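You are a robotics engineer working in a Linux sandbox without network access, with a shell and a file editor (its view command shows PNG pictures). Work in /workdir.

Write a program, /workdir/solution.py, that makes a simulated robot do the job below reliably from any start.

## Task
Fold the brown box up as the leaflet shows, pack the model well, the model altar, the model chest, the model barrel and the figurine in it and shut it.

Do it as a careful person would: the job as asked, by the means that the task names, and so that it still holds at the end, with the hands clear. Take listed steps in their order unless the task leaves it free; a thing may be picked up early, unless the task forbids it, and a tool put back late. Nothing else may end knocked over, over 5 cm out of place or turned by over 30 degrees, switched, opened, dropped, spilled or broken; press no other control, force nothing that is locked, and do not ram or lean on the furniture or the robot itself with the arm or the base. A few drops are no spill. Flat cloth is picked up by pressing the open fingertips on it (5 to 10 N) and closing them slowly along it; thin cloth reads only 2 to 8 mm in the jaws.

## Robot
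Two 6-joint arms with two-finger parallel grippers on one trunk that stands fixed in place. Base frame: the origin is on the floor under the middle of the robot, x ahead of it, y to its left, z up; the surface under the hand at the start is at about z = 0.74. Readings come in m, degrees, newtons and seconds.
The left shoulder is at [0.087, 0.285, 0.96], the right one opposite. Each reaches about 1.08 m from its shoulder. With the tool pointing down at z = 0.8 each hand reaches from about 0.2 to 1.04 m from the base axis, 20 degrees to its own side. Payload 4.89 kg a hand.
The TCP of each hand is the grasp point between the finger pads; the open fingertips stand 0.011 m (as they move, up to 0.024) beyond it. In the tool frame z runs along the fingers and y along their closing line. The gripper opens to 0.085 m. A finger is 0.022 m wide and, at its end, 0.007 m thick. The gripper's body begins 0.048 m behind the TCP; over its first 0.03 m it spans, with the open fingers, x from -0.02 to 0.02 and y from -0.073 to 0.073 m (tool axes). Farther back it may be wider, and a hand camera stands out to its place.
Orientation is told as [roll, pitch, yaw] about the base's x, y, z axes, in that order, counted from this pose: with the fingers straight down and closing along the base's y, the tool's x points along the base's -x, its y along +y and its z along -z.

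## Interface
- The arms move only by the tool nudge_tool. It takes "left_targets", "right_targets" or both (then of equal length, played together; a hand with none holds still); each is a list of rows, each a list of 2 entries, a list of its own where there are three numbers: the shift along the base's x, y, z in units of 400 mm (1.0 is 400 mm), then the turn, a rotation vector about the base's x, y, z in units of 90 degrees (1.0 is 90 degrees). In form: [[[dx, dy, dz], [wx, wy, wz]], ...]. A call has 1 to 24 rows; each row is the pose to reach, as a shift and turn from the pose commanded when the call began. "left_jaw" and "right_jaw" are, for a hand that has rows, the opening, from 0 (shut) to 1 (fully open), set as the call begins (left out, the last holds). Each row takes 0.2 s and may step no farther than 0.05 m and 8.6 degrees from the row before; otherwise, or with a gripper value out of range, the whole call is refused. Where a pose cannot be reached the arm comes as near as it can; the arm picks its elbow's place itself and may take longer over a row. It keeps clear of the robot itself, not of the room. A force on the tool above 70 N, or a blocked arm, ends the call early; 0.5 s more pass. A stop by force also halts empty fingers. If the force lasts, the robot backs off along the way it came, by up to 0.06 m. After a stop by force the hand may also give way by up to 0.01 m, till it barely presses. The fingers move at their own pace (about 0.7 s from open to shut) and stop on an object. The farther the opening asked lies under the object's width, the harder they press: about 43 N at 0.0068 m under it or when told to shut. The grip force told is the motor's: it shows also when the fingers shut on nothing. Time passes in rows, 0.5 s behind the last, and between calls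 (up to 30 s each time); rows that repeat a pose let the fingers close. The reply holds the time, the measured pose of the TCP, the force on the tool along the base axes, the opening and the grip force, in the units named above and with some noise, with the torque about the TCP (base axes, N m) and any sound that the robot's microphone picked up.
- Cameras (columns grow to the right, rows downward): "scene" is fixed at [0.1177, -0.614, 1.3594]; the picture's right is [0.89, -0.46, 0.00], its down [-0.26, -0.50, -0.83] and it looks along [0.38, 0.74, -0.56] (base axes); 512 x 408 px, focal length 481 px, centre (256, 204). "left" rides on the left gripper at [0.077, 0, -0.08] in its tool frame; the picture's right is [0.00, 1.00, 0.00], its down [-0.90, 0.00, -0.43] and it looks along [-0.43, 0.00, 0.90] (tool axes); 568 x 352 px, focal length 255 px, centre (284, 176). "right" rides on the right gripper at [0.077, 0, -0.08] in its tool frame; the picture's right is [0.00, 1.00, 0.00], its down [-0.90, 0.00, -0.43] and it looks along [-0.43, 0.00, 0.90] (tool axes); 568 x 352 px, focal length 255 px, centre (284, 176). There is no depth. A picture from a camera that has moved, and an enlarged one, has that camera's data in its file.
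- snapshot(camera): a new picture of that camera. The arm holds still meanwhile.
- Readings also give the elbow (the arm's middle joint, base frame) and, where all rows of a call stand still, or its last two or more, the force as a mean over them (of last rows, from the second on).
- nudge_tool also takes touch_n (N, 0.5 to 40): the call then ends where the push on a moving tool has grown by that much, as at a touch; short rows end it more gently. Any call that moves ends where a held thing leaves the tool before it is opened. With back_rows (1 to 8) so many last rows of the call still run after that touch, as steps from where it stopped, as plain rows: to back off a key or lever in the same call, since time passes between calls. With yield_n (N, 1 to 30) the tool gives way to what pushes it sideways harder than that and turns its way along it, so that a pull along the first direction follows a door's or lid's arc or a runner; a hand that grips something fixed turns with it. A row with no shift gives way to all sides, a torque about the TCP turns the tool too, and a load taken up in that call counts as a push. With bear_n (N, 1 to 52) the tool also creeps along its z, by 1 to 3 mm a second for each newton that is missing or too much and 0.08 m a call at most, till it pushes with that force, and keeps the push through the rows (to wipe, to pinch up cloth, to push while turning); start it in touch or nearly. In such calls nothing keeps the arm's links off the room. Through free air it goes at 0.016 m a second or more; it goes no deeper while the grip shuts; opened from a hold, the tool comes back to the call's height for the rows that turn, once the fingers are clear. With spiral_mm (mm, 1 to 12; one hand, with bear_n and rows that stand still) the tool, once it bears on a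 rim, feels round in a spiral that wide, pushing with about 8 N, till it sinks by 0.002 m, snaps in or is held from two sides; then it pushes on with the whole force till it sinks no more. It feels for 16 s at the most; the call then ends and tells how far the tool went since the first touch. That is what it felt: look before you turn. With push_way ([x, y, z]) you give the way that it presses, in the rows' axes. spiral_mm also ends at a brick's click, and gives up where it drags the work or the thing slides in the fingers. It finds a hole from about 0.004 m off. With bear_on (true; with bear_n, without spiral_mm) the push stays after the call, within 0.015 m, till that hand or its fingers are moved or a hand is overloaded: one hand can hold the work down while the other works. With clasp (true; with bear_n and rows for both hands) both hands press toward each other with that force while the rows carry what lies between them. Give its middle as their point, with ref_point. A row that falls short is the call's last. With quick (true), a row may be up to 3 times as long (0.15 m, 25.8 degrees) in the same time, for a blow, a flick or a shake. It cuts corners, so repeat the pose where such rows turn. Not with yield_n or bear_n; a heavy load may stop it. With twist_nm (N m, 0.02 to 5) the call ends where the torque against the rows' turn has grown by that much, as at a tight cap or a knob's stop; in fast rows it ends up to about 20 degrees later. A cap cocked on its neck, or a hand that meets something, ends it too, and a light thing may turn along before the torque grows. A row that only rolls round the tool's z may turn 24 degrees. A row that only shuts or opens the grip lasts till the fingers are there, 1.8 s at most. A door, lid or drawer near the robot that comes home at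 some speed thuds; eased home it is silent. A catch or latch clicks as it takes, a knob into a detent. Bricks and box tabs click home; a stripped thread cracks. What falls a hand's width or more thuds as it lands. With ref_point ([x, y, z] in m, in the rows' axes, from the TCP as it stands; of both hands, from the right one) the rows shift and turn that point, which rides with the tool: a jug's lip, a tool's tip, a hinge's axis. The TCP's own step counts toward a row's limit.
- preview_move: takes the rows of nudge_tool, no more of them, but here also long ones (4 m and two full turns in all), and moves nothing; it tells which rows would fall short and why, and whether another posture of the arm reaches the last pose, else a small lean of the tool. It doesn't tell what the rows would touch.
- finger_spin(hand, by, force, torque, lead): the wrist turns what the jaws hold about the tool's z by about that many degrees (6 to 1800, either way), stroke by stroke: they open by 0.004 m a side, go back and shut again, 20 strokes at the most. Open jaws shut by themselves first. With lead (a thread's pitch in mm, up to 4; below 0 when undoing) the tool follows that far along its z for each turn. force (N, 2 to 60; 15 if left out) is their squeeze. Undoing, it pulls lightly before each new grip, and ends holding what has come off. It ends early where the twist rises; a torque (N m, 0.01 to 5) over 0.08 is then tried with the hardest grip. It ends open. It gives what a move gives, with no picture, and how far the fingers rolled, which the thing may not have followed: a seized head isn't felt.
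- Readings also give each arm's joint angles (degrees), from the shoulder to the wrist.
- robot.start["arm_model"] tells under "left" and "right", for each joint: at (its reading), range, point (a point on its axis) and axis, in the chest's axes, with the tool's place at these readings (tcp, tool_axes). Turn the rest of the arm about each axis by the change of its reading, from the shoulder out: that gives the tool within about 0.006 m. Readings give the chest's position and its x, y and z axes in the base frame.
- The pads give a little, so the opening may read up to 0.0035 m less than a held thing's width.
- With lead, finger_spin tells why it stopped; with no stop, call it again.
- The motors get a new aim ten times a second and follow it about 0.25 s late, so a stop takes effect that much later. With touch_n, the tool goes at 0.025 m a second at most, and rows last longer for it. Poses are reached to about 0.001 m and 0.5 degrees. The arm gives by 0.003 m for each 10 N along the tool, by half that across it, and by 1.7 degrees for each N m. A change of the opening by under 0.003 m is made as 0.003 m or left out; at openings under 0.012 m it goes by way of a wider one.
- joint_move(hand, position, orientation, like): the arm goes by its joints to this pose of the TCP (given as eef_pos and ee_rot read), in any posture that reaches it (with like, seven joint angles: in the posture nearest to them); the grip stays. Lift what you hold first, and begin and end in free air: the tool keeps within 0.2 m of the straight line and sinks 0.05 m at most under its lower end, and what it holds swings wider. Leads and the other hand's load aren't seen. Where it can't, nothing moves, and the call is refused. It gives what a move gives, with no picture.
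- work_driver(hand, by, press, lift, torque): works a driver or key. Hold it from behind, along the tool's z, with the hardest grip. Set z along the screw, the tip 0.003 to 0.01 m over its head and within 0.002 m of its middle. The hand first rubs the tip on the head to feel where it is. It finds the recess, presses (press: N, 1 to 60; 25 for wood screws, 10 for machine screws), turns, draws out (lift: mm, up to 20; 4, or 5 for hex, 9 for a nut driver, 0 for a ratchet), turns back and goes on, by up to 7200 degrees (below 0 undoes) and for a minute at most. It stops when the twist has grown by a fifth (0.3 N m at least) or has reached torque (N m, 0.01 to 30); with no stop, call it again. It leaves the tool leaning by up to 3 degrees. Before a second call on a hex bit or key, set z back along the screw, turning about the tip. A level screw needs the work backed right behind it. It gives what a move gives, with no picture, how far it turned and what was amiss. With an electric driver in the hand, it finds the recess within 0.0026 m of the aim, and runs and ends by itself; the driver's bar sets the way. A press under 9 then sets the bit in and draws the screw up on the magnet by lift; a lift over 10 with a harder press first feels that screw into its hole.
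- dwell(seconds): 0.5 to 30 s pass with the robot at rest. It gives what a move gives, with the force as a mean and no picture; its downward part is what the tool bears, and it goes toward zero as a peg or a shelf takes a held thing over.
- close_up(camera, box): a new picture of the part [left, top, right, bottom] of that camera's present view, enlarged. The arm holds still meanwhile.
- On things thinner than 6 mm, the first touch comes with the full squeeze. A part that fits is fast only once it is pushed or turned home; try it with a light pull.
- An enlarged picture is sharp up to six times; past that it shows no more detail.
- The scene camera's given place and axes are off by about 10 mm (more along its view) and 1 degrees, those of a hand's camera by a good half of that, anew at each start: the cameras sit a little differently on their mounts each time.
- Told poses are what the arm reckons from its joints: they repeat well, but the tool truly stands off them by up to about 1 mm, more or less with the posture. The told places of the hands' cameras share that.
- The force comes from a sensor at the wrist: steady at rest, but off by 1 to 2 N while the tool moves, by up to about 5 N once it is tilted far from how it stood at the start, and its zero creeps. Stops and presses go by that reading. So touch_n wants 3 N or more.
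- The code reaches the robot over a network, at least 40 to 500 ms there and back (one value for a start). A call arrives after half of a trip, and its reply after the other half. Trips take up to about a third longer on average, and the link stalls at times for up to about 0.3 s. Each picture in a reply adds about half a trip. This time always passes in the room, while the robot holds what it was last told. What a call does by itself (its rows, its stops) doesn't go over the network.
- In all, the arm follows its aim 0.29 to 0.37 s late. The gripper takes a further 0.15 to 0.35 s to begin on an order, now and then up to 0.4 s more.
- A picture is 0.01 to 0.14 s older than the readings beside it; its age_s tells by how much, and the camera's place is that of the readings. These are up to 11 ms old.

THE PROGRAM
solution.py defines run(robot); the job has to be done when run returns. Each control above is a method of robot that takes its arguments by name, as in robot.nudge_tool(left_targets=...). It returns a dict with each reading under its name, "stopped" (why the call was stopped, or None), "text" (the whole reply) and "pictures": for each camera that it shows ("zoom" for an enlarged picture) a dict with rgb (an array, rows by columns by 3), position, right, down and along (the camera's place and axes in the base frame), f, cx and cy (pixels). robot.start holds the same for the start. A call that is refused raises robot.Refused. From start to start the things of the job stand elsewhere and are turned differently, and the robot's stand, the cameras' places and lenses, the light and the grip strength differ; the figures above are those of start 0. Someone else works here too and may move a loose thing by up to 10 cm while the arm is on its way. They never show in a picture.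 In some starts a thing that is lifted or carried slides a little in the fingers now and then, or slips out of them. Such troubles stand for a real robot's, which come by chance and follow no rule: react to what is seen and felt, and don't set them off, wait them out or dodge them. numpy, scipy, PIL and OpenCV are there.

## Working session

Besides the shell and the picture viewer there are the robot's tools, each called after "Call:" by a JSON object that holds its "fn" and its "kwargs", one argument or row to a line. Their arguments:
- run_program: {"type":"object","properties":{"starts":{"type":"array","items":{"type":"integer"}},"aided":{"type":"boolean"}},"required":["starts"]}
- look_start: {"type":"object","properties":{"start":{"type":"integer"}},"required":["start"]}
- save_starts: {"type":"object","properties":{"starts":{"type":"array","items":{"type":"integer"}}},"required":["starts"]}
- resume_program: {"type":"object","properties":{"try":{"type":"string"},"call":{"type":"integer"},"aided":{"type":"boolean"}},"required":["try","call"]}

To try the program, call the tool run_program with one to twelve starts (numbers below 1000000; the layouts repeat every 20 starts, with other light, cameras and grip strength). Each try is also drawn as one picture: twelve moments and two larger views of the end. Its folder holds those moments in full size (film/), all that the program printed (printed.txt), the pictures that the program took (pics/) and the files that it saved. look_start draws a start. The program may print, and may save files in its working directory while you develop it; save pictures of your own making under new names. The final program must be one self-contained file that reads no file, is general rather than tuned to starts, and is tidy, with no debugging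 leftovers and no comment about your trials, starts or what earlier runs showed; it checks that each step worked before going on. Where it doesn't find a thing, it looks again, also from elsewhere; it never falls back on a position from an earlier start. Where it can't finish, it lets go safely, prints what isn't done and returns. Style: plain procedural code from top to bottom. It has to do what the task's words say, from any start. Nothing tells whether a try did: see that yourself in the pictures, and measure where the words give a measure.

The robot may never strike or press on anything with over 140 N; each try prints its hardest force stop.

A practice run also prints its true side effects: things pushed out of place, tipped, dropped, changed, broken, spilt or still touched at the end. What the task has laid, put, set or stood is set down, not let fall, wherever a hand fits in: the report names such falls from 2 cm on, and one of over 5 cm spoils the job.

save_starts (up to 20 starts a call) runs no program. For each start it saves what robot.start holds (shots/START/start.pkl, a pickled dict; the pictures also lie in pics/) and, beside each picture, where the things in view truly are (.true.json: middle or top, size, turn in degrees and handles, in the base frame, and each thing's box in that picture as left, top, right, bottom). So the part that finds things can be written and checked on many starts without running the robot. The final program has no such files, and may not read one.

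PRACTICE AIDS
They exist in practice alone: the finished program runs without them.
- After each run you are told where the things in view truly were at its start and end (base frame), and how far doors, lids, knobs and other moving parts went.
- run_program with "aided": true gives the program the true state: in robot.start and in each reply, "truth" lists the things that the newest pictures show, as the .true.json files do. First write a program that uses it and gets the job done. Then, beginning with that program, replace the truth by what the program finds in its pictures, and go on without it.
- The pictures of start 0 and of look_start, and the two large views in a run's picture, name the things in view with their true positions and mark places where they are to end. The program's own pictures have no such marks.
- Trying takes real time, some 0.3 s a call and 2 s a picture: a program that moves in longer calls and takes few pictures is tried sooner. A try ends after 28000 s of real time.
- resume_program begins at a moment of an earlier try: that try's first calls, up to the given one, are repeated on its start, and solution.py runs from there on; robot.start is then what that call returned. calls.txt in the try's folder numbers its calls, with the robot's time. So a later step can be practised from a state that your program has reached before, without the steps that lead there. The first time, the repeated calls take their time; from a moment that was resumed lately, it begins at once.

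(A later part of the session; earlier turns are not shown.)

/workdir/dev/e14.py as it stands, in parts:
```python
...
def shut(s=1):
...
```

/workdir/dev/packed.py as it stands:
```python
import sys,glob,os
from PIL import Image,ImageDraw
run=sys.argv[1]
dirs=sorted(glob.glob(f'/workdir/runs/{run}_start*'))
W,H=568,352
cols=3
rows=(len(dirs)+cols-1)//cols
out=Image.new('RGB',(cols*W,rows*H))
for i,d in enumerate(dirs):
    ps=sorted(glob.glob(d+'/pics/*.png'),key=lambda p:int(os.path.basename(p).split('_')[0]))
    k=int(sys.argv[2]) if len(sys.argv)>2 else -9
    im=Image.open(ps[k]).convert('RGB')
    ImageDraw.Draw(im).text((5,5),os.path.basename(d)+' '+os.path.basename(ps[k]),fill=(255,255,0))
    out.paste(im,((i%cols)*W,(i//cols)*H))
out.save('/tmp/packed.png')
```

Call:
{"fn": "run_program", "kwargs": {
  "starts": [110,111,112,113,114,115,116,117,118,119]
}}

```text
start 110: the program ran to its end; ended at 1048 s after 513 calls; force stops 0; side effects: none; picture: runs/053_start110/film.png
truly, at the start (base frame, m): brown box middle [0.48, -0.096, 0.741], turned -115.0 degrees; model well middle [0.502, -0.302, 0.749], turned -145.0 degrees; brown box inside top [0.481, -0.097, 0.742], turned -115.0 degrees; model altar middle [0.648, 0.119, 0.75], turned 12.0 degrees; model chest middle [0.626, -0.336, 0.751], turned 25.0 degrees; model barrel middle [0.48, 0.1, 0.752], turned 59.0 degrees; figurine middle [0.416, 0.115, 0.753], turned -14.0 degrees; crypt corner tile middle [0.6, -0.435, 0.777], turned -86.0 degrees; crypt wall tile middle [0.515, -0.435, 0.771], turned -87.0 degrees; model plank door middle [0.515, -0.525, 0.769], turned -90.0 degrees; crypt corner tile middle [0.685, -0.435, 0.777], turned -84.0 degrees; model tomb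 middle [0.6, -0.525, 0.749], turned -82.0 degrees; crypt wall tile middle [0.685, -0.525, 0.771], turned -95.0 degrees; door holder middle [0.515, -0.525, 0.751], turned -90.0 degrees; small caddy drawer middle [0.59, 0.465, 0.761], turned -86.0 degrees; brown box right lid wing middle [0.593, -0.25, 0.741], turned to 0.0 degrees (shut 90.0, open 0.0)
truly, at the end (base frame, m): brown box wall top middle [0.532, -0.126, 0.79], turned to 85.9 degrees (shut 90.0, open 0.0); brown box lid middle [0.532, -0.062, 0.788], turned to 93.9 degrees (shut 90.0, open 0.0); brown box lid flap middle [0.532, -0.119, 0.767], turned to 85.9 degrees (shut 90.0, open 0.0); brown box inner wall middle [0.532, -0.123, 0.766], turned to 93.2 degrees (shut 90.0, open 0.0); brown box front wall middle [0.532, -0.129, 0.766], turned to 89.4 degrees (shut 90.0, open 0.0); brown box left lid wing middle [0.459, -0.064, 0.77], turned to 89.0 degrees (shut 90.0, open 0.0); brown box right side middle [0.608, -0.068, 0.766], turned to 89.4 degrees (shut 90.0, open 0.0); brown box left side middle [0.455, -0.068, 0.766], turned to 89.6 degrees (shut 90.0, open 0.0); brown box back wall middle [0.532, -0.007, 0.766], turned to 87.5 degrees (shut 90.0, open 0.0); crypt corner tile middle [0.6, -0.435, 0.777], turned -86.0 degrees; crypt wall tile middle [0.515, -0.435, 0.771], turned -87.0 degrees; crypt corner tile middle [0.685, -0.435, 0.777], turned -84.0 degrees; box leaflet middle [0.929, -0.115, 0.873], turned -90.0 degrees; model plank door middle [0.515, -0.525, 0.769], turned -90.0 degrees
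truly, parts that move: brown box right lid wing turns from 90 (shut) to 0 (open) degrees: 0 at the start, 0 to 151.5 on the way, 89.5 at the end; brown box right front ear turns from 90 (shut) to 0 (open) degrees: -0 at the start, -17.4 to 148.1 on the way, 89.6 at the end; brown box right side turns from 90 (shut) to 0 (open) degrees: -0 at the start, -0 to 143.6 on the way, 89.4 at the end; brown box front wall turns from 90 (shut) to 0 (open) degrees: -0 at the start, -0.2 to 90.6 on the way, 89.4 at the end; brown box wall top turns from 90 (shut) to 0 (open) degrees: -0 at the start, -0 to 87.2 on the way, 85.9 at the end; brown box right back ear turns from 90 (shut) to 0 (open) degrees: 0 at the start, -17.4 to 147.8 on the way, 89.4 at the end; brown box inner wall turns from 90 (shut) to 0 (open) degrees: -0 at the start, -0 to 124.8 on the way, 93.2 at the end; brown box left front ear turns from 90 (shut) to 0 (open) degrees: -0 at the start, -17.3 to 148.6 on the way, 89.6 at the end
Drawing back: the model chest is no longer under the fingers
The box is folded, packed and shut.

start 111: the program ran to its end; ended at 1024 s after 484 calls; force stops 0; side effects: none; picture: runs/053_start111/film.png
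truly, at the start (base frame, m): brown box middle [0.559, -0.001, 0.741], turned -115.0 degrees; model well middle [0.391, -0.117, 0.749], turned 74.0 degrees; brown box inside top [0.56, -0.002, 0.742], turned -115.0 degrees; model altar middle [0.495, 0.236, 0.75], turned -123.0 degrees; model chest middle [0.529, -0.175, 0.751], turned 167.0 degrees; model barrel middle [0.668, 0.18, 0.752], turned -36.0 degrees; figurine middle [0.631, 0.255, 0.753], turned -120.0 degrees; crypt wall tile middle [0.515, -0.285, 0.771], turned -87.0 degrees; crypt corner tile middle [0.6, -0.285, 0.777], turned -86.0 degrees; brown box right back ear middle [0.593, -0.128, 0.741], turned to 0.0 degrees (shut 90.0, open 0.0); brown box right side middle [0.516, -0.092, 0.741], turned to -0.0 degrees (shut 90.0, open 0.0); model plank door middle [0.515, -0.375, 0.769], turned -90.0 degrees; crypt corner tile middle [0.685, -0.285, 0.777], turned -84.0 degrees; brown box right lid wing middle [0.673, -0.154, 0.741], turned to 0.0 degrees (shut 90.0, open 0.0); door holder middle [0.515, -0.375, 0.751], turned -90.0 degrees; brown box right front ear middle [0.437, -0.055, 0.741], turned to -0.0 degrees (shut 90.0, open 0.0)
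truly, at the end (base frame, m): brown box wall top middle [0.528, -0.061, 0.79], turned to 86.2 degrees (shut 90.0, open 0.0); brown box lid middle [0.527, 0.003, 0.788], turned to 94.3 degrees (shut 90.0, open 0.0); brown box inner wall middle [0.528, -0.058, 0.766], turned to 93.0 degrees (shut 90.0, open 0.0); brown box front wall middle [0.528, -0.064, 0.766], turned to 89.4 degrees (shut 90.0, open 0.0); brown box lid flap middle [0.528, -0.054, 0.766], turned to 85.5 degrees (shut 90.0, open 0.0); brown box left side middle [0.451, -0.003, 0.766], turned to 89.6 degrees (shut 90.0, open 0.0); brown box right side middle [0.604, -0.003, 0.766], turned to 89.5 degrees (shut 90.0, open 0.0); brown box back wall middle [0.527, 0.059, 0.766], turned to 87.6 degrees (shut 90.0, open 0.0); crypt wall tile middle [0.515, -0.285, 0.771], turned -87.0 degrees; crypt corner tile middle [0.6, -0.285, 0.777], turned -86.0 degrees; crypt corner tile middle [0.685, -0.285, 0.777], turned -84.0 degrees; model plank door middle [0.515, -0.375, 0.769], turned -90.0 degrees; door holder middle [0.515, -0.375, 0.751], turned -90.0 degrees; model tomb middle [0.6, -0.375, 0.749], turned -82.0 degrees; crypt wall tile middle [0.685, -0.375, 0.771], turned -95.0 degrees; box leaflet middle [0.929, 0.035, 0.873], turned -90.0 degrees
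truly, parts that move: brown box right back ear turns from 90 (shut) to 0 (open) degrees: 0 at the start, -14.2 to 148.2 on the way, 89.6 at the end; brown box right side turns from 90 (shut) to 0 (open) degrees: -0 at the start, -0 to 142.7 on the way, 89.5 at the end; brown box right lid wing turns from 90 (shut) to 0 (open) degrees: 0 at the start, 0 to 151.3 on the way, 89.4 at the end; brown box right front ear turns from 90 (shut) to 0 (open) degrees: -0 at the start, -14.2 to 147.9 on the way, 89.6 at the end; brown box inner wall turns from 90 (shut) to 0 (open) degrees: -0 at the start, -0 to 124.3 on the way, 93 at the end; brown box left front ear turns from 90 (shut) to 0 (open) degrees: -0 at the start, -22.8 to 147.7 on the way, 89.6 at the end; brown box wall top turns from 90 (shut) to 0 (open) degrees: -0 at the start, -0 to 88.2 on the way, 86.2 at the end; brown box front wall turns from 90 (shut) to 0 (open) degrees: -0 at the start, -0.1 to 90.7 on the way, 89.4 at the end
The box is folded, packed and shut.

start 112: the program ran to its end; ended at 1215 s after 502 calls; force stops 0; side effects: none; picture: runs/053_start112/film.png
truly, at the start (base frame, m): brown box middle [0.568, -0.011, 0.741], turned 86.0 degrees; model well middle [0.494, -0.21, 0.749], turned 79.0 degrees; brown box inside top [0.567, -0.01, 0.742], turned 86.0 degrees; model altar middle [0.536, 0.187, 0.75], turned 179.0 degrees; model chest middle [0.415, -0.211, 0.751], turned -147.0 degrees; model barrel middle [0.512, 0.237, 0.752], turned 99.0 degrees; figurine middle [0.355, 0.213, 0.753], turned 34.0 degrees; crypt corner tile middle [0.55, -0.285, 0.777], turned -86.0 degrees; brown box left side middle [0.562, -0.111, 0.741], turned to -0.0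 degrees (shut 90.0, open 0.0); crypt wall tile middle [0.465, -0.285, 0.771], turned -87.0 degrees; brown box left back ear middle [0.478, -0.105, 0.741], turned to 0.0 degrees (shut 90.0, open 0.0); crypt corner tile middle [0.635, -0.285, 0.777], turned -84.0 degrees; brown box left front ear middle [0.649, -0.116, 0.741], turned to -0.0 degrees (shut 90.0, open 0.0); brown box left lid wing middle [0.395, -0.09, 0.741], turned to 0.0 degrees (shut 90.0, open 0.0); model plank door middle [0.465, -0.375, 0.769], turned -90.0 degrees; brown box back wall middle [0.484, -0.005, 0.741], turned to -0.0 degrees (shut 90.0, open 0.0)
truly, at the end (base frame, m): brown box wall top middle [0.56, -0.074, 0.79], turned to 83.3 degrees (shut 90.0, open 0.0); brown box lid middle [0.56, -0.009, 0.788], turned to 94.5 degrees (shut 90.0, open 0.0); brown box inner wall middle [0.56, -0.07, 0.766], turned to 95.8 degrees (shut 90.0, open 0.0); brown box front wall middle [0.56, -0.077, 0.766], turned to 89.4 degrees (shut 90.0, open 0.0); brown box lid flap middle [0.56, -0.066, 0.766], turned to 85.3 degrees (shut 90.0, open 0.0); brown box right side middle [0.636, -0.016, 0.766], turned to 89.5 degrees (shut 90.0, open 0.0); brown box left side middle [0.483, -0.016, 0.766], turned to 89.5 degrees (shut 90.0, open 0.0); brown box back wall middle [0.56, 0.046, 0.766], turned to 87.6 degrees (shut 90.0, open 0.0); crypt corner tile middle [0.55, -0.285, 0.777], turned -86.0 degrees; crypt corner tile middle [0.635, -0.285, 0.777], turned -84.0 degrees; crypt wall tile middle [0.465, -0.285, 0.771], turned -87.0 degrees; box leaflet middle [0.848, 0.053, 0.873], turned -84.0 degrees; model plank door middle [0.465, -0.375, 0.769], turned -90.0 degrees; model tomb middle [0.55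, -0.375, 0.749], turned -82.0 degrees; crypt wall tile middle [0.635, -0.375, 0.771], turned -95.0 degrees; door holder middle [0.465, -0.375, 0.751], turned -90.0 degrees
truly, parts that move: brown box left side turns from 90 (shut) to 0 (open) degrees: -0 at the start, -0 to 142.9 on the way, 89.5 at the end; brown box left back ear turns from 90 (shut) to 0 (open) degrees: 0 at the start, -14.6 to 147.5 on the way, 89.4 at the end; brown box left front ear turns from 90 (shut) to 0 (open) degrees: -0 at the start, -14.7 to 148.8 on the way, 89.6 at the end; brown box left lid wing turns from 90 (shut) to 0 (open) degrees: 0 at the start, 0 to 149.4 on the way, 88.3 at the end; brown box back wall turns from 90 (shut) to 0 (open) degrees: -0 at the start, -0.2 to 90.5 on the way, 87.6 at the end; brown box right lid wing turns from 90 (shut) to 0 (open) degrees: 0 at the start, 0 to 149.3 on the way, 88.5 at the end; brown box right back ear turns from 90 (shut) to 0 (open) degrees: 0 at the start, -16.7 to 147.6 on the way, 89.6 at the end; brown box lid turns from 90 (shut) to 0 (open) degrees: -0 at the start, -0.6 to 94.5 on the way, 94.5 at the end
The box is folded, packed and shut.

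start 113: the program ran to its end; ended at 1122 s after 486 calls; force stops 0; side effects: none; picture: runs/053_start113/film.png
truly, at the start (base frame, m): brown box middle [0.511, 0.152, 0.741], turned -71.0 degrees; model well middle [0.351, -0.032, 0.749], turned -153.0 degrees; brown box inside top [0.512, 0.152, 0.742], turned -71.0 degrees; model altar middle [0.336, 0.327, 0.75], turned -100.0 degrees; model chest middle [0.36, -0.107, 0.751], turned 177.0 degrees; model barrel middle [0.429, 0.302, 0.752], turned -136.0 degrees; figurine middle [0.337, 0.229, 0.753], turned -127.0 degrees; brown box right side middle [0.543, 0.057, 0.741], turned to -0.0 degrees (shut 90.0, open 0.0); brown box right back ear middle [0.623, 0.085, 0.741], turned to 0.0 degrees (shut 90.0, open 0.0); brown box right front ear middle [0.461, 0.029, 0.741], turned to -0.0 degrees (shut 90.0, open 0.0); brown box back wall middle [0.591, 0.18, 0.741], turned to -0.0 degrees (shut 90.0, open 0.0); brown box front wall middle [0.43, 0.124, 0.741], turned to -0.0 degrees (shut 90.0, open 0.0); brown box right lid wing middle [0.699, 0.122, 0.741], turned to 0.0 degrees (shut 90.0, open 0.0); brown box wall top middle [0.405, 0.115, 0.741], turned to -0.0 degrees (shut 90.0, open 0.0); brown box inner wall middle [0.379, 0.106, 0.741], turned to -0.0 degrees (shut 90.0, open 0.0); crypt corner tile middle [0.55, -0.235, 0.777], turned -86.0 degrees
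truly, at the end (base frame, m): brown box wall top middle [0.48, 0.005, 0.79], turned to 88.0 degrees (shut 90.0, open 0.0); brown box lid middle [0.48, 0.069, 0.789], turned to 93.3 degrees (shut 90.0, open 0.0); brown box lid flap middle [0.48, 0.012, 0.768], turned to 86.4 degrees (shut 90.0, open 0.0); brown box inner wall middle [0.48, 0.008, 0.766], turned to 91.1 degrees (shut 90.0, open 0.0); brown box front wall middle [0.48, 0.002, 0.766], turned to 89.4 degrees (shut 90.0, open 0.0); brown box left lid wing middle [0.408, 0.067, 0.771], turned to 89.7 degrees (shut 90.0, open 0.0); brown box left side middle [0.404, 0.063, 0.766], turned to 89.5 degrees (shut 90.0, open 0.0); brown box right side middle [0.557, 0.063, 0.766], turned to 89.4 degrees (shut 90.0, open 0.0); brown box back wall middle [0.48, 0.125, 0.766], turned to 87.5 degrees (shut 90.0, open 0.0); crypt wall tile middle [0.465, -0.235, 0.771], turned -87.0 degrees; crypt corner tile middle [0.55, -0.235, 0.777], turned -86.0 degrees; crypt corner tile middle [0.635, -0.235, 0.777], turned -84.0 degrees; model plank door middle [0.465, -0.325, 0.769], turned -90.0 degrees; door holder middle [0.465, -0.325, 0.751], turned -90.0 degrees; model tomb middle [0.55, -0.325, 0.749], turned -82.0 degrees; crypt wall tile middle [0.635, -0.325, 0.771], turned -95.0 degrees
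truly, parts that move: brown box right side turns from 90 (shut) to 0 (open) degrees: -0 at the start, -0 to 143.3 on the way, 89.4 at the end; brown box right back ear turns from 90 (shut) to 0 (open) degrees: 0 at the start, -16.6 to 148.8 on the way, 89.4 at the end; brown box right front ear turns from 90 (shut) to 0 (open) degrees: -0 at the start, -16.6 to 147.4 on the way, 89.6 at the end; brown box back wall turns from 90 (shut) to 0 (open) degrees: -0 at the start, -0.4 to 90.5 on the way, 87.5 at the end; brown box front wall turns from 90 (shut) to 0 (open) degrees: -0 at the start, -0.2 to 90.7 on the way, 89.4 at the end; brown box right lid wing turns from 90 (shut) to 0 (open) degrees: 0 at the start, 0 to 150.7 on the way, 89.4 at the end; brown box wall top turns from 90 (shut) to 0 (open) degrees: -0 at the start, -0 to 89.9 on the way, 88 at the end; brown box inner wall turns from 90 (shut) to 0 (open) degrees: -0 at the start, -0 to 126.2 on the way, 91.1 at the end
The box is folded, packed and shut.

start 114: the program ran to its end; ended at 991 s after 490 calls; force stops 0; side effects: none; picture: runs/053_start114/film.png
truly, at the start (base frame, m): brown box middle [0.456, 0.006, 0.741], turned -96.0 degrees; model well middle [0.52, -0.2, 0.749], turned 171.0 degrees; brown box inside top [0.458, 0.006, 0.742], turned -96.0 degrees; model altar middle [0.506, 0.186, 0.75], turned -98.0 degrees; model chest middle [0.415, -0.205, 0.751], turned -67.0 degrees; model barrel middle [0.656, 0.189, 0.752], turned 124.0 degrees; figurine middle [0.39, 0.186, 0.753], turned -100.0 degrees; crypt corner tile middle [0.635, -0.335, 0.777], turned -84.0 degrees; crypt corner tile middle [0.55, -0.335, 0.777], turned -86.0 degrees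; crypt wall tile middle [0.635, -0.425, 0.771], turned -95.0 degrees; model tomb middle [0.55, -0.425, 0.749], turned -82.0 degrees; crypt wall tile middle [0.465, -0.335, 0.771], turned -87.0 degrees; brown box right lid wing middle [0.614, -0.101, 0.741], turned to 0.0 degrees (shut 90.0, open 0.0); tall glass middle [0.932, -0.302, 0.815], turned 110.0 degrees; brown box right back ear middle [0.53, -0.103, 0.741], turned to 0.0 degrees (shut 90.0, open 0.0); small caddy drawer middle [0.54, 0.565, 0.761], turned -86.0 degrees
truly, at the end (base frame, m): brown box wall top middle [0.484, -0.061, 0.79], turned to 93.7 degrees (shut 90.0, open 0.0); brown box lid middle [0.484, 0.003, 0.788], turned to 94.1 degrees (shut 90.0, open 0.0); brown box lid flap middle [0.484, -0.054, 0.767], turned to 85.7 degrees (shut 90.0, open 0.0); brown box front wall middle [0.484, -0.064, 0.766], turned to 89.4 degrees (shut 90.0, open 0.0); brown box inner wall middle [0.484, -0.058, 0.765], turned to 85.5 degrees (shut 90.0, open 0.0); brown box left lid wing middle [0.411, 0.001, 0.77], turned to 88.5 degrees (shut 90.0, open 0.0); brown box left side middle [0.408, -0.003, 0.766], turned to 89.7 degrees (shut 90.0, open 0.0); brown box right side middle [0.56, -0.003, 0.766], turned to 89.6 degrees (shut 90.0, open 0.0); brown box back wall middle [0.484, 0.059, 0.766], turned to 87.5 degrees (shut 90.0, open 0.0); crypt corner tile middle [0.55, -0.335, 0.777], turned -86.0 degrees; crypt wall tile middle [0.465, -0.335, 0.771], turned -87.0 degrees; crypt corner tile middle [0.635, -0.335, 0.777], turned -84.0 degrees; box leaflet middle [0.879, -0.015, 0.873], turned -90.0 degrees; model tomb middle [0.55, -0.425, 0.749], turned -82.0 degrees; small caddy drawer middle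 [0.54, 0.565, 0.761], turned -86.0 degrees; crypt wall tile middle [0.635, -0.425, 0.771], turned -95.0 degrees
truly, parts that move: brown box right lid wing turns from 90 (shut) to 0 (open) degrees: 0 at the start, 0 to 149.8 on the way, 88.4 at the end; brown box right back ear turns from 90 (shut) to 0 (open) degrees: 0 at the start, -14.9 to 148.2 on the way, 89.4 at the end; brown box left front ear turns from 90 (shut) to 0 (open) degrees: -0 at the start, -17.2 to 148.6 on the way, 89.6 at the end; brown box right front ear turns from 90 (shut) to 0 (open) degrees: -0 at the start, -14.9 to 148.1 on the way, 89.6 at the end; brown box right side turns from 90 (shut) to 0 (open) degrees: -0 at the start, -0 to 143 on the way, 89.6 at the end; brown box left side turns from 90 (shut) to 0 (open) degrees: -0 at the start, -0 to 143.5 on the way, 89.7 at the end; brown box front wall turns from 90 (shut) to 0 (open) degrees: -0 at the start, -0.2 to 90.6 on the way, 89.4 at the end; brown box wall top turns from 90 (shut) to 0 (open) degrees: -0 at the start, -0.4 to 95.8 on the way, 93.7 at the end
The box is folded, packed and shut.

start 115: the program ran to its end; ended at 1024 s after 482 calls; force stops 0; side effects: none; picture: runs/053_start115/film.png
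truly, at the start (base frame, m): brown box middle [0.607, -0.003, 0.741], turned -113.0 degrees; model well middle [0.632, -0.248, 0.749], turned -11.0 degrees; brown box inside top [0.608, -0.004, 0.742], turned -113.0 degrees; model altar middle [0.768, 0.135, 0.75], turned 102.0 degrees; model chest middle [0.494, -0.244, 0.751], turned 53.0 degrees; model barrel middle [0.629, 0.176, 0.752], turned 55.0 degrees; figurine middle [0.693, 0.178, 0.753], turned 172.0 degrees; crypt corner tile middle [0.735, -0.335, 0.777], turned -84.0 degrees; crypt corner tile middle [0.65, -0.335, 0.777], turned -86.0 degrees; crypt wall tile middle [0.735, -0.425, 0.771], turned -95.0 degrees; crypt wall tile middle [0.565, -0.335, 0.771], turned -87.0 degrees; model tomb middle [0.65, -0.425, 0.749], turned -82.0 degrees; model plank door middle [0.565, -0.425, 0.769], turned -90.0 degrees; door holder middle [0.565, -0.425, 0.751], turned -90.0 degrees; brown box right lid wing middle [0.727, -0.151, 0.741], turned to 0.0 degrees (shut 90.0, open 0.0); brown box right back ear middle [0.646, -0.128, 0.741], turned to 0.0 degrees (shut 90.0, open 0.0)
truly, at the end (base frame, m): brown box inside top [0.54, -0.007, 0.742], turned 0.0 degrees; brown box wall top middle [0.54, -0.066, 0.79], turned to 87.5 degrees (shut 90.0, open 0.0); brown box lid middle [0.54, -0.002, 0.789], turned to 93.2 degrees (shut 90.0, open 0.0); brown box lid flap middle [0.54, -0.059, 0.768], turned to 86.5 degrees (shut 90.0, open 0.0); brown box inner wall middle [0.54, -0.063, 0.766], turned to 91.6 degrees (shut 90.0, open 0.0); brown box front wall middle [0.54, -0.069, 0.766], turned to 89.4 degrees (shut 90.0, open 0.0); brown box left side middle [0.464, -0.008, 0.766], turned to 89.4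 degrees (shut 90.0, open 0.0); brown box right side middle [0.617, -0.008, 0.766], turned to 89.4 degrees (shut 90.0, open 0.0); brown box back wall middle [0.54, 0.053, 0.766], turned to 87.5 degrees (shut 90.0, open 0.0); crypt corner tile middle [0.65, -0.335, 0.777], turned -86.0 degrees; crypt corner tile middle [0.735, -0.335, 0.777], turned -84.0 degrees; model plank door middle [0.565, -0.425, 0.769], turned -90.0 degrees; door holder middle [0.565, -0.425, 0.751], turned -90.0 degrees; model tomb middle [0.65, -0.425, 0.749], turned -82.0 degrees
truly, parts that move: brown box right lid wing turns from 90 (shut) to 0 (open) degrees: 0 at the start, 0 to 149.9 on the way, 88.7 at the end; brown box right back ear turns from 90 (shut) to 0 (open) degrees: 0 at the start, -13.5 to 148.3 on the way, 89.4 at the end; brown box right front ear turns from 90 (shut) to 0 (open) degrees: -0 at the start, -13.5 to 147.5 on the way, 89.6 at the end; brown box inner wall turns from 90 (shut) to 0 (open) degrees: -0 at the start, -0 to 125 on the way, 91.6 at the end; brown box wall top turns from 90 (shut) to 0 (open) degrees: -0 at the start, -0 to 90.2 on the way, 87.5 at the end; brown box left front ear turns from 90 (shut) to 0 (open) degrees: -0 at the start, -21.5 to 147.6 on the way, 89.6 at the end; brown box right side turns from 90 (shut) to 0 (open) degrees: -0 at the start, -0 to 142.4 on the way, 89.4 at the end; brown box front wall turns from 90 (shut) to 0 (open) degrees: -0 at the start, -0.1 to 90.7 on the way, 89.4 at the end
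The box is folded, packed and shut.

start 116: the program ran to its end; ended at 1027 s after 487 calls; force stops 0; side effects: none; picture: runs/053_start116/film.png
truly, at the start (base frame, m): brown box middle [0.508, -0.077, 0.741], turned -102.0 degrees; model well middle [0.38, -0.223, 0.749], turned 74.0 degrees; brown box inside top [0.51, -0.077, 0.742], turned -102.0 degrees; model altar middle [0.519, 0.095, 0.75], turned -34.0 degrees; model chest middle [0.449, -0.242, 0.751], turned 43.0 degrees; model barrel middle [0.44, 0.099, 0.752], turned 127.0 degrees; figurine middle [0.368, 0.093, 0.753], turned -156.0 degrees; art brush middle [0.912, -0.345, 0.866], turned 159.0 degrees; art brush middle [0.913, -0.363, 0.866], turned -152.0 degrees; art brush middle [0.919, -0.336, 0.866], turned 128.0 degrees; art brush middle [0.923, -0.371, 0.864], turned -155.0 degrees; crypt corner tile middle [0.635, -0.385, 0.777], turned -84.0 degrees; tall glass middle [0.932, -0.353, 0.815], turned 110.0 degrees; crypt wall tile middle [0.635, -0.475, 0.771], turned -95.0 degrees; crypt corner tile middle [0.55, -0.385, 0.777], turned -86.0 degrees; brown box right lid wing middle [0.655, -0.199, 0.741], turned to 0.0 degrees (shut 90.0, open 0.0)
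truly, at the end (base frame, m): brown box wall top middle [0.476, -0.127, 0.79], turned to 87.2 degrees (shut 90.0, open 0.0); brown box lid middle [0.477, -0.063, 0.788], turned to 93.8 degrees (shut 90.0, open 0.0); brown box lid flap middle [0.476, -0.12, 0.767], turned to 86.0 degrees (shut 90.0, open 0.0); brown box inner wall middle [0.476, -0.124, 0.766], turned to 91.9 degrees (shut 90.0, open 0.0); brown box front wall middle [0.476, -0.13, 0.766], turned to 89.4 degrees (shut 90.0, open 0.0); brown box left side middle [0.4, -0.069, 0.766], turned to 89.6 degrees (shut 90.0, open 0.0); brown box right side middle [0.553, -0.07, 0.766], turned to 89.4 degrees (shut 90.0, open 0.0); brown box back wall middle [0.477, -0.008, 0.766], turned to 87.8 degrees (shut 90.0, open 0.0); crypt wall tile middle [0.465, -0.385, 0.771], turned -87.0 degrees; crypt corner tile middle [0.55, -0.385, 0.777], turned -86.0 degrees; crypt corner tile middle [0.635, -0.385, 0.777], turned -84.0 degrees; model plank door middle [0.465, -0.475, 0.769], turned -90.0 degrees; door holder middle [0.465, -0.475, 0.751], turned -90.0 degrees; model tomb middle [0.55, -0.475, 0.749], turned -82.0 degrees; box leaflet middle [0.879, -0.065, 0.873], turned -90.0 degrees; crypt wall tile middle [0.635, -0.475, 0.771], turned -95.0 degrees
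truly, parts that move: brown box right lid wing turns from 90 (shut) to 0 (open) degrees: 0 at the start, 0 to 147.4 on the way, 87.8 at the end; brown box right front ear turns from 90 (shut) to 0 (open) degrees: -0 at the start, -16 to 147.9 on the way, 89.6 at the end; brown box right side turns from 90 (shut) to 0 (open) degrees: -0 at the start, -0 to 143.1 on the way, 89.4 at the end; brown box front wall turns from 90 (shut) to 0 (open) degrees: -0 at the start, -0.1 to 90.7 on the way, 89.4 at the end; brown box wall top turns from 90 (shut) to 0 (open) degrees: -0 at the start, -0 to 89.5 on the way, 87.2 at the end; brown box inner wall turns from 90 (shut) to 0 (open) degrees: -0 at the start, -0 to 124.9 on the way, 91.9 at the end; brown box left front ear turns from 90 (shut) to 0 (open) degrees: -0 at the start, -16.6 to 148.1 on the way, 89.6 at the end; brown box right back ear turns from 90 (shut) to 0 (open) degrees: 0 at the start, -15.9 to 148.6 on the way, 89.4 at the end
The box is folded, packed and shut.

start 117: the program ran to its end; ended at 1002 s after 488 calls; force stops 0; side effects: none; picture: runs/053_start117/film.png
truly, at the start (base frame, m): brown box middle [0.527, 0.038, 0.741], turned -101.0 degrees; model well middle [0.613, -0.151, 0.749], turned -42.0 degrees; brown box inside top [0.528, 0.038, 0.742], turned -101.0 degrees; model altar middle [0.442, 0.309, 0.75], turned -3.0 degrees; model chest middle [0.477, -0.158, 0.751], turned 64.0 degrees; model barrel middle [0.642, 0.289, 0.752], turned 79.0 degrees; figurine middle [0.748, 0.255, 0.753], turned 106.0 degrees; crypt corner tile middle [0.685, -0.235, 0.777], turned -84.0 degrees; crypt corner tile middle [0.6, -0.235, 0.777], turned -86.0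 degrees; brown box right lid wing middle [0.676, -0.082, 0.741], turned to 0.0 degrees (shut 90.0, open 0.0); crypt wall tile middle [0.515, -0.235, 0.771], turned -87.0 degrees; crypt wall tile middle [0.685, -0.325, 0.771], turned -95.0 degrees; brown box left side middle [0.546, 0.137, 0.741], turned to -0.0 degrees (shut 90.0, open 0.0); brown box right back ear middle [0.591, -0.076, 0.741], turned to 0.0 degrees (shut 90.0, open 0.0); brown box left front ear middle [0.46, 0.153, 0.741], turned to -0.0 degrees (shut 90.0, open 0.0); model tomb middle [0.6, -0.325, 0.749], turned -82.0 degrees
truly, at the end (base frame, m): brown box wall top middle [0.528, -0.03, 0.79], turned to 87.4 degrees (shut 90.0, open 0.0); brown box lid middle [0.528, 0.034, 0.788], turned to 94.4 degrees (shut 90.0, open 0.0); brown box inner wall middle [0.528, -0.027, 0.766], turned to 91.7 degrees (shut 90.0, open 0.0); brown box front wall middle [0.528, -0.033, 0.766], turned to 89.4 degrees (shut 90.0, open 0.0); brown box lid flap middle [0.528, -0.023, 0.766], turned to 85.4 degrees (shut 90.0, open 0.0); brown box left lid wing middle [0.456, 0.032, 0.77], turned to 89.6 degrees (shut 90.0, open 0.0); brown box left side middle [0.452, 0.028, 0.766], turned to 89.5 degrees (shut 90.0, open 0.0); brown box right side middle [0.605, 0.028, 0.766], turned to 89.5 degrees (shut 90.0, open 0.0); brown box back wall middle [0.528, 0.09, 0.766], turned to 87.6 degrees (shut 90.0, open 0.0); crypt corner tile middle [0.6, -0.235, 0.777], turned -86.0 degrees; crypt corner tile middle [0.685, -0.235, 0.777], turned -84.0 degrees; crypt wall tile middle [0.685, -0.325, 0.771], turned -95.0 degrees; box leaflet middle [0.927, 0.104, 0.873], turned -90.0 degrees
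truly, parts that move: brown box right lid wing turns from 90 (shut) to 0 (open) degrees: 0 at the start, 0 to 151.8 on the way, 89.7 at the end; brown box left side turns from 90 (shut) to 0 (open) degrees: -0 at the start, -0 to 144.9 on the way, 89.5 at the end; brown box right back ear turns from 90 (shut) to 0 (open) degrees: 0 at the start, -16.4 to 148.7 on the way, 89.5 at the end; brown box left front ear turns from 90 (shut) to 0 (open) degrees: -0 at the start, -21.2 to 148.3 on the way, 89.6 at the end; brown box inner wall turns from 90 (shut) to 0 (open) degrees: -0 at the start, -0 to 126.6 on the way, 91.7 at the end; brown box wall top turns from 90 (shut) to 0 (open) degrees: -0 at the start, -0 to 90 on the way, 87.4 at the end; brown box front wall turns from 90 (shut) to 0 (open) degrees: -0 at the start, -0.2 to 90.6 on the way, 89.4 at the end; brown box right front ear turns from 90 (shut) to 0 (open) degrees: -0 at the start, -16.4 to 147.7 on the way, 89.6 at the end
The box is folded, packed and shut.

start 118: the program ran to its end; ended at 1146 s after 507 calls; force stops 0; side effects: none; picture: runs/053_start118/film.png
truly, at the start (base frame, m): brown box middle [0.594, 0.046, 0.741], turned -82.0 degrees; model well middle [0.463, -0.072, 0.749], turned 29.0 degrees; brown box inside top [0.595, 0.047, 0.742], turned -82.0 degrees; model altar middle [0.569, 0.237, 0.75], turned -108.0 degrees; model chest middle [0.61, -0.157, 0.751], turned 63.0 degrees; model barrel middle [0.489, 0.268, 0.752], turned -171.0 degrees; figurine middle [0.656, 0.225, 0.753], turned -54.0 degrees; crypt wall tile middle [0.565, -0.235, 0.771], turned -87.0 degrees; brown box right front ear middle [0.522, -0.065, 0.741], turned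 to -0.0 degrees (shut 90.0, open 0.0); crypt corner tile middle [0.65, -0.235, 0.777], turned -86.0 degrees; brown box right side middle [0.608, -0.053, 0.741], turned to -0.0 degrees (shut 90.0, open 0.0); model plank door middle [0.565, -0.325, 0.769], turned -90.0 degrees; brown box left back ear middle [0.663, 0.158, 0.741], turned to 0.0 degrees (shut 90.0, open 0.0); small caddy drawer middle [0.64, 0.665, 0.761], turned -86.0 degrees; brown box left side middle [0.58, 0.146, 0.741], turned to -0.0 degrees (shut 90.0, open 0.0); brown box front wall middle [0.51, 0.034, 0.741], turned to -0.0 degrees (shut 90.0, open 0.0)
truly, at the end (base frame, m): brown box wall top middle [0.535, -0.017, 0.79], turned to 87.0 degrees (shut 90.0, open 0.0); brown box lid middle [0.535, 0.047, 0.788], turned to 93.9 degrees (shut 90.0, open 0.0); brown box lid flap middle [0.535, -0.01, 0.767], turned to 85.9 degrees (shut 90.0, open 0.0); brown box inner wall middle [0.535, -0.014, 0.766], turned to 92.1 degrees (shut 90.0, open 0.0); brown box front wall middle [0.535, -0.02, 0.766], turned to 89.4 degrees (shut 90.0, open 0.0); brown box right side middle [0.612, 0.04, 0.766], turned to 89.4 degrees (shut 90.0, open 0.0); brown box left side middle [0.459, 0.041, 0.766], turned to 89.4 degrees (shut 90.0, open 0.0); brown box back wall middle [0.536, 0.102, 0.766], turned to 87.5 degrees (shut 90.0, open 0.0); crypt wall tile middle [0.565, -0.235, 0.771], turned -87.0 degrees; crypt corner tile middle [0.65, -0.235, 0.777], turned -86.0 degrees; crypt corner tile middle [0.735, -0.235, 0.777], turned -84.0 degrees; model plank door middle [0.565, -0.325, 0.769], turned -90.0 degrees; door holder middle [0.565, -0.325, 0.751], turned -90.0 degrees; model tomb middle [0.65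, -0.325, 0.749], turned -82.0 degrees; crypt wall tile middle [0.735, -0.325, 0.771], turned -95.0 degrees
truly, parts that move: brown box right front ear turns from 90 (shut) to 0 (open) degrees: -0 at the start, -16.8 to 149.1 on the way, 89.6 at the end; brown box right side turns from 90 (shut) to 0 (open) degrees: -0 at the start, -0 to 143.4 on the way, 89.4 at the end; brown box left back ear turns from 90 (shut) to 0 (open) degrees: 0 at the start, -14.3 to 148.5 on the way, 89.4 at the end; brown box left side turns from 90 (shut) to 0 (open) degrees: -0 at the start, -0 to 142.7 on the way, 89.4 at the end; brown box front wall turns from 90 (shut) to 0 (open) degrees: -0 at the start, -0.2 to 90.6 on the way, 89.4 at the end; brown box left front ear turns from 90 (shut) to 0 (open) degrees: -0 at the start, -14.3 to 148.3 on the way, 89.6 at the end; brown box inner wall turns from 90 (shut) to 0 (open) degrees: -0 at the start, -0 to 124.5 on the way, 92.1 at the end; brown box wall top turns from 90 (shut) to 0 (open) degrees: -0 at the start, -0 to 88.8 on the way, 87 at the end
The box is folded, packed and shut.

start 119: the program ran to its end; ended at 1166 s after 503 calls; force stops 0; side effects: none; picture: runs/053_start119/film.png
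truly, at the start (base frame, m): brown box middle [0.473, -0.027, 0.741], turned -64.0 degrees; model well middle [0.491, -0.312, 0.749], turned 64.0 degrees; brown box inside top [0.474, -0.027, 0.742], turned -64.0 degrees; model altar middle [0.502, 0.175, 0.75], turned -22.0 degrees; model chest middle [0.624, -0.278, 0.751], turned -161.0 degrees; model barrel middle [0.758, 0.079, 0.752], turned 86.0 degrees; figurine middle [0.72, 0.161, 0.753], turned -112.0 degrees; brown box left lid wing middle [0.583, 0.128, 0.741], turned to 0.0 degrees (shut 90.0, open 0.0); brown box left back ear middle [0.503, 0.1, 0.741], turned to 0.0 degrees (shut 90.0, open 0.0); crypt wall tile middle [0.515, -0.385, 0.771], turned -87.0 degrees; brown box right front ear middle [0.439, -0.156, 0.741], turned to -0.0 degrees (shut 90.0, open 0.0); small caddy drawer middle [0.59, 0.515, 0.761], turned -86.0 degrees; brown box lid flap middle [0.689, 0.08, 0.741], turned to 0.0 degrees (shut 90.0, open 0.0); brown box right side middle [0.517, -0.117, 0.741], turned to -0.0 degrees (shut 90.0, open 0.0); crypt corner tile middle [0.6, -0.385, 0.777], turned -86.0 degrees; brown box lid middle [0.621, 0.046, 0.741], turned to -0.0 degrees (shut 90.0, open 0.0)
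truly, at the end (base frame, m): brown box wall top middle [0.535, -0.118, 0.79], turned to 87.5 degrees (shut 90.0, open 0.0); brown box lid middle [0.535, -0.054, 0.788], turned to 93.9 degrees (shut 90.0, open 0.0); brown box lid flap middle [0.535, -0.111, 0.767], turned to 85.8 degrees (shut 90.0, open 0.0); brown box inner wall middle [0.535, -0.115, 0.766], turned to 91.7 degrees (shut 90.0, open 0.0); brown box front wall middle [0.535, -0.121, 0.766], turned to 89.4 degrees (shut 90.0, open 0.0); brown box left lid wing middle [0.463, -0.055, 0.77], turned to 89.9 degrees (shut 90.0, open 0.0); brown box right side middle [0.612, -0.061, 0.766], turned to 89.5 degrees (shut 90.0, open 0.0); brown box left side middle [0.459, -0.059, 0.766], turned to 89.5 degrees (shut 90.0, open 0.0); brown box back wall middle [0.536, 0.001, 0.766], turned to 87.5 degrees (shut 90.0, open 0.0); crypt corner tile middle [0.6, -0.385, 0.777], turned -86.0 degrees; crypt wall tile middle [0.515, -0.385, 0.771], turned -87.0 degrees; model plank door middle [0.515, -0.475, 0.769], turned -90.0 degrees; door holder middle [0.515, -0.475, 0.751], turned -90.0 degrees; box leaflet middle [0.927, -0.071, 0.873], turned -90.0 degrees; model tomb middle [0.6, -0.475, 0.749], turned -82.0 degrees
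truly, parts that move: brown box left lid wing turns from 90 (shut) to 0 (open) degrees: 0 at the start, 0 to 151.4 on the way, 89.9 at the end; brown box left back ear turns from 90 (shut) to 0 (open) degrees: 0 at the start, -18.9 to 147 on the way, 89.4 at the end; brown box right front ear turns from 90 (shut) to 0 (open) degrees: -0 at the start, -16.4 to 148.5 on the way, 89.6 at the end; brown box lid flap turns from 90 (shut) to 0 (open) degrees: 0 at the start, 0 to 110.7 on the way, 85.8 at the end; brown box right side turns from 90 (shut) to 0 (open) degrees: -0 at the start, -0 to 143.2 on the way, 89.5 at the end; brown box lid turns from 90 (shut) to 0 (open) degrees: -0 at the start, -0.1 to 93.9 on the way, 93.9 at the end; brown box inner wall turns from 90 (shut) to 0 (open) degrees: -0 at the start, -0 to 124.7 on the way, 91.7 at the end; brown box wall top turns from 90 (shut) to 0 (open) degrees: -0 at the start, -0 to 88.7 on the way, 87.5 at the end
The box is folded, packed and shut.
```

```bash
cd /workdir && cmp solution.py runs/053_start110/solution.py && echo "solution.py is the file of run 053"; grep -nE "open\(|pickle|truth|import " solution.py; python3 dev/packed.py 053 -9; python3 - <<'E'
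import glob,os
from PIL import Image,ImageDraw
dirs=sorted(glob.glob('/workdir/runs/053_start*'))
ims=[]
for d in dirs:
    p=sorted(glob.glob(d+'/pics/*.png'),key=lambda p:int(os.path.basename(p).split('_')[0]))[-1]
    im=Image.open(p).convert('RGB').resize((426,264)); ImageDraw.Draw(im).text((5,5),os.path.basename(d),fill=(255,255,0)); ims.append(im)
out=Image.new('RGB',(426*4,264*3))
for i,im in enumerate(ims): out.paste(im,((i%4)*426,(i//4)*264))
out.save('/tmp/shut.png')
E
```

```text
solution.py is the file of run 053
7:import re
9:import cv2
10:import numpy as np
11:from scipy.ndimage import map_coordinates
12:from scipy.optimize import least_squares
13:from scipy.spatial.transform import Rotation
```

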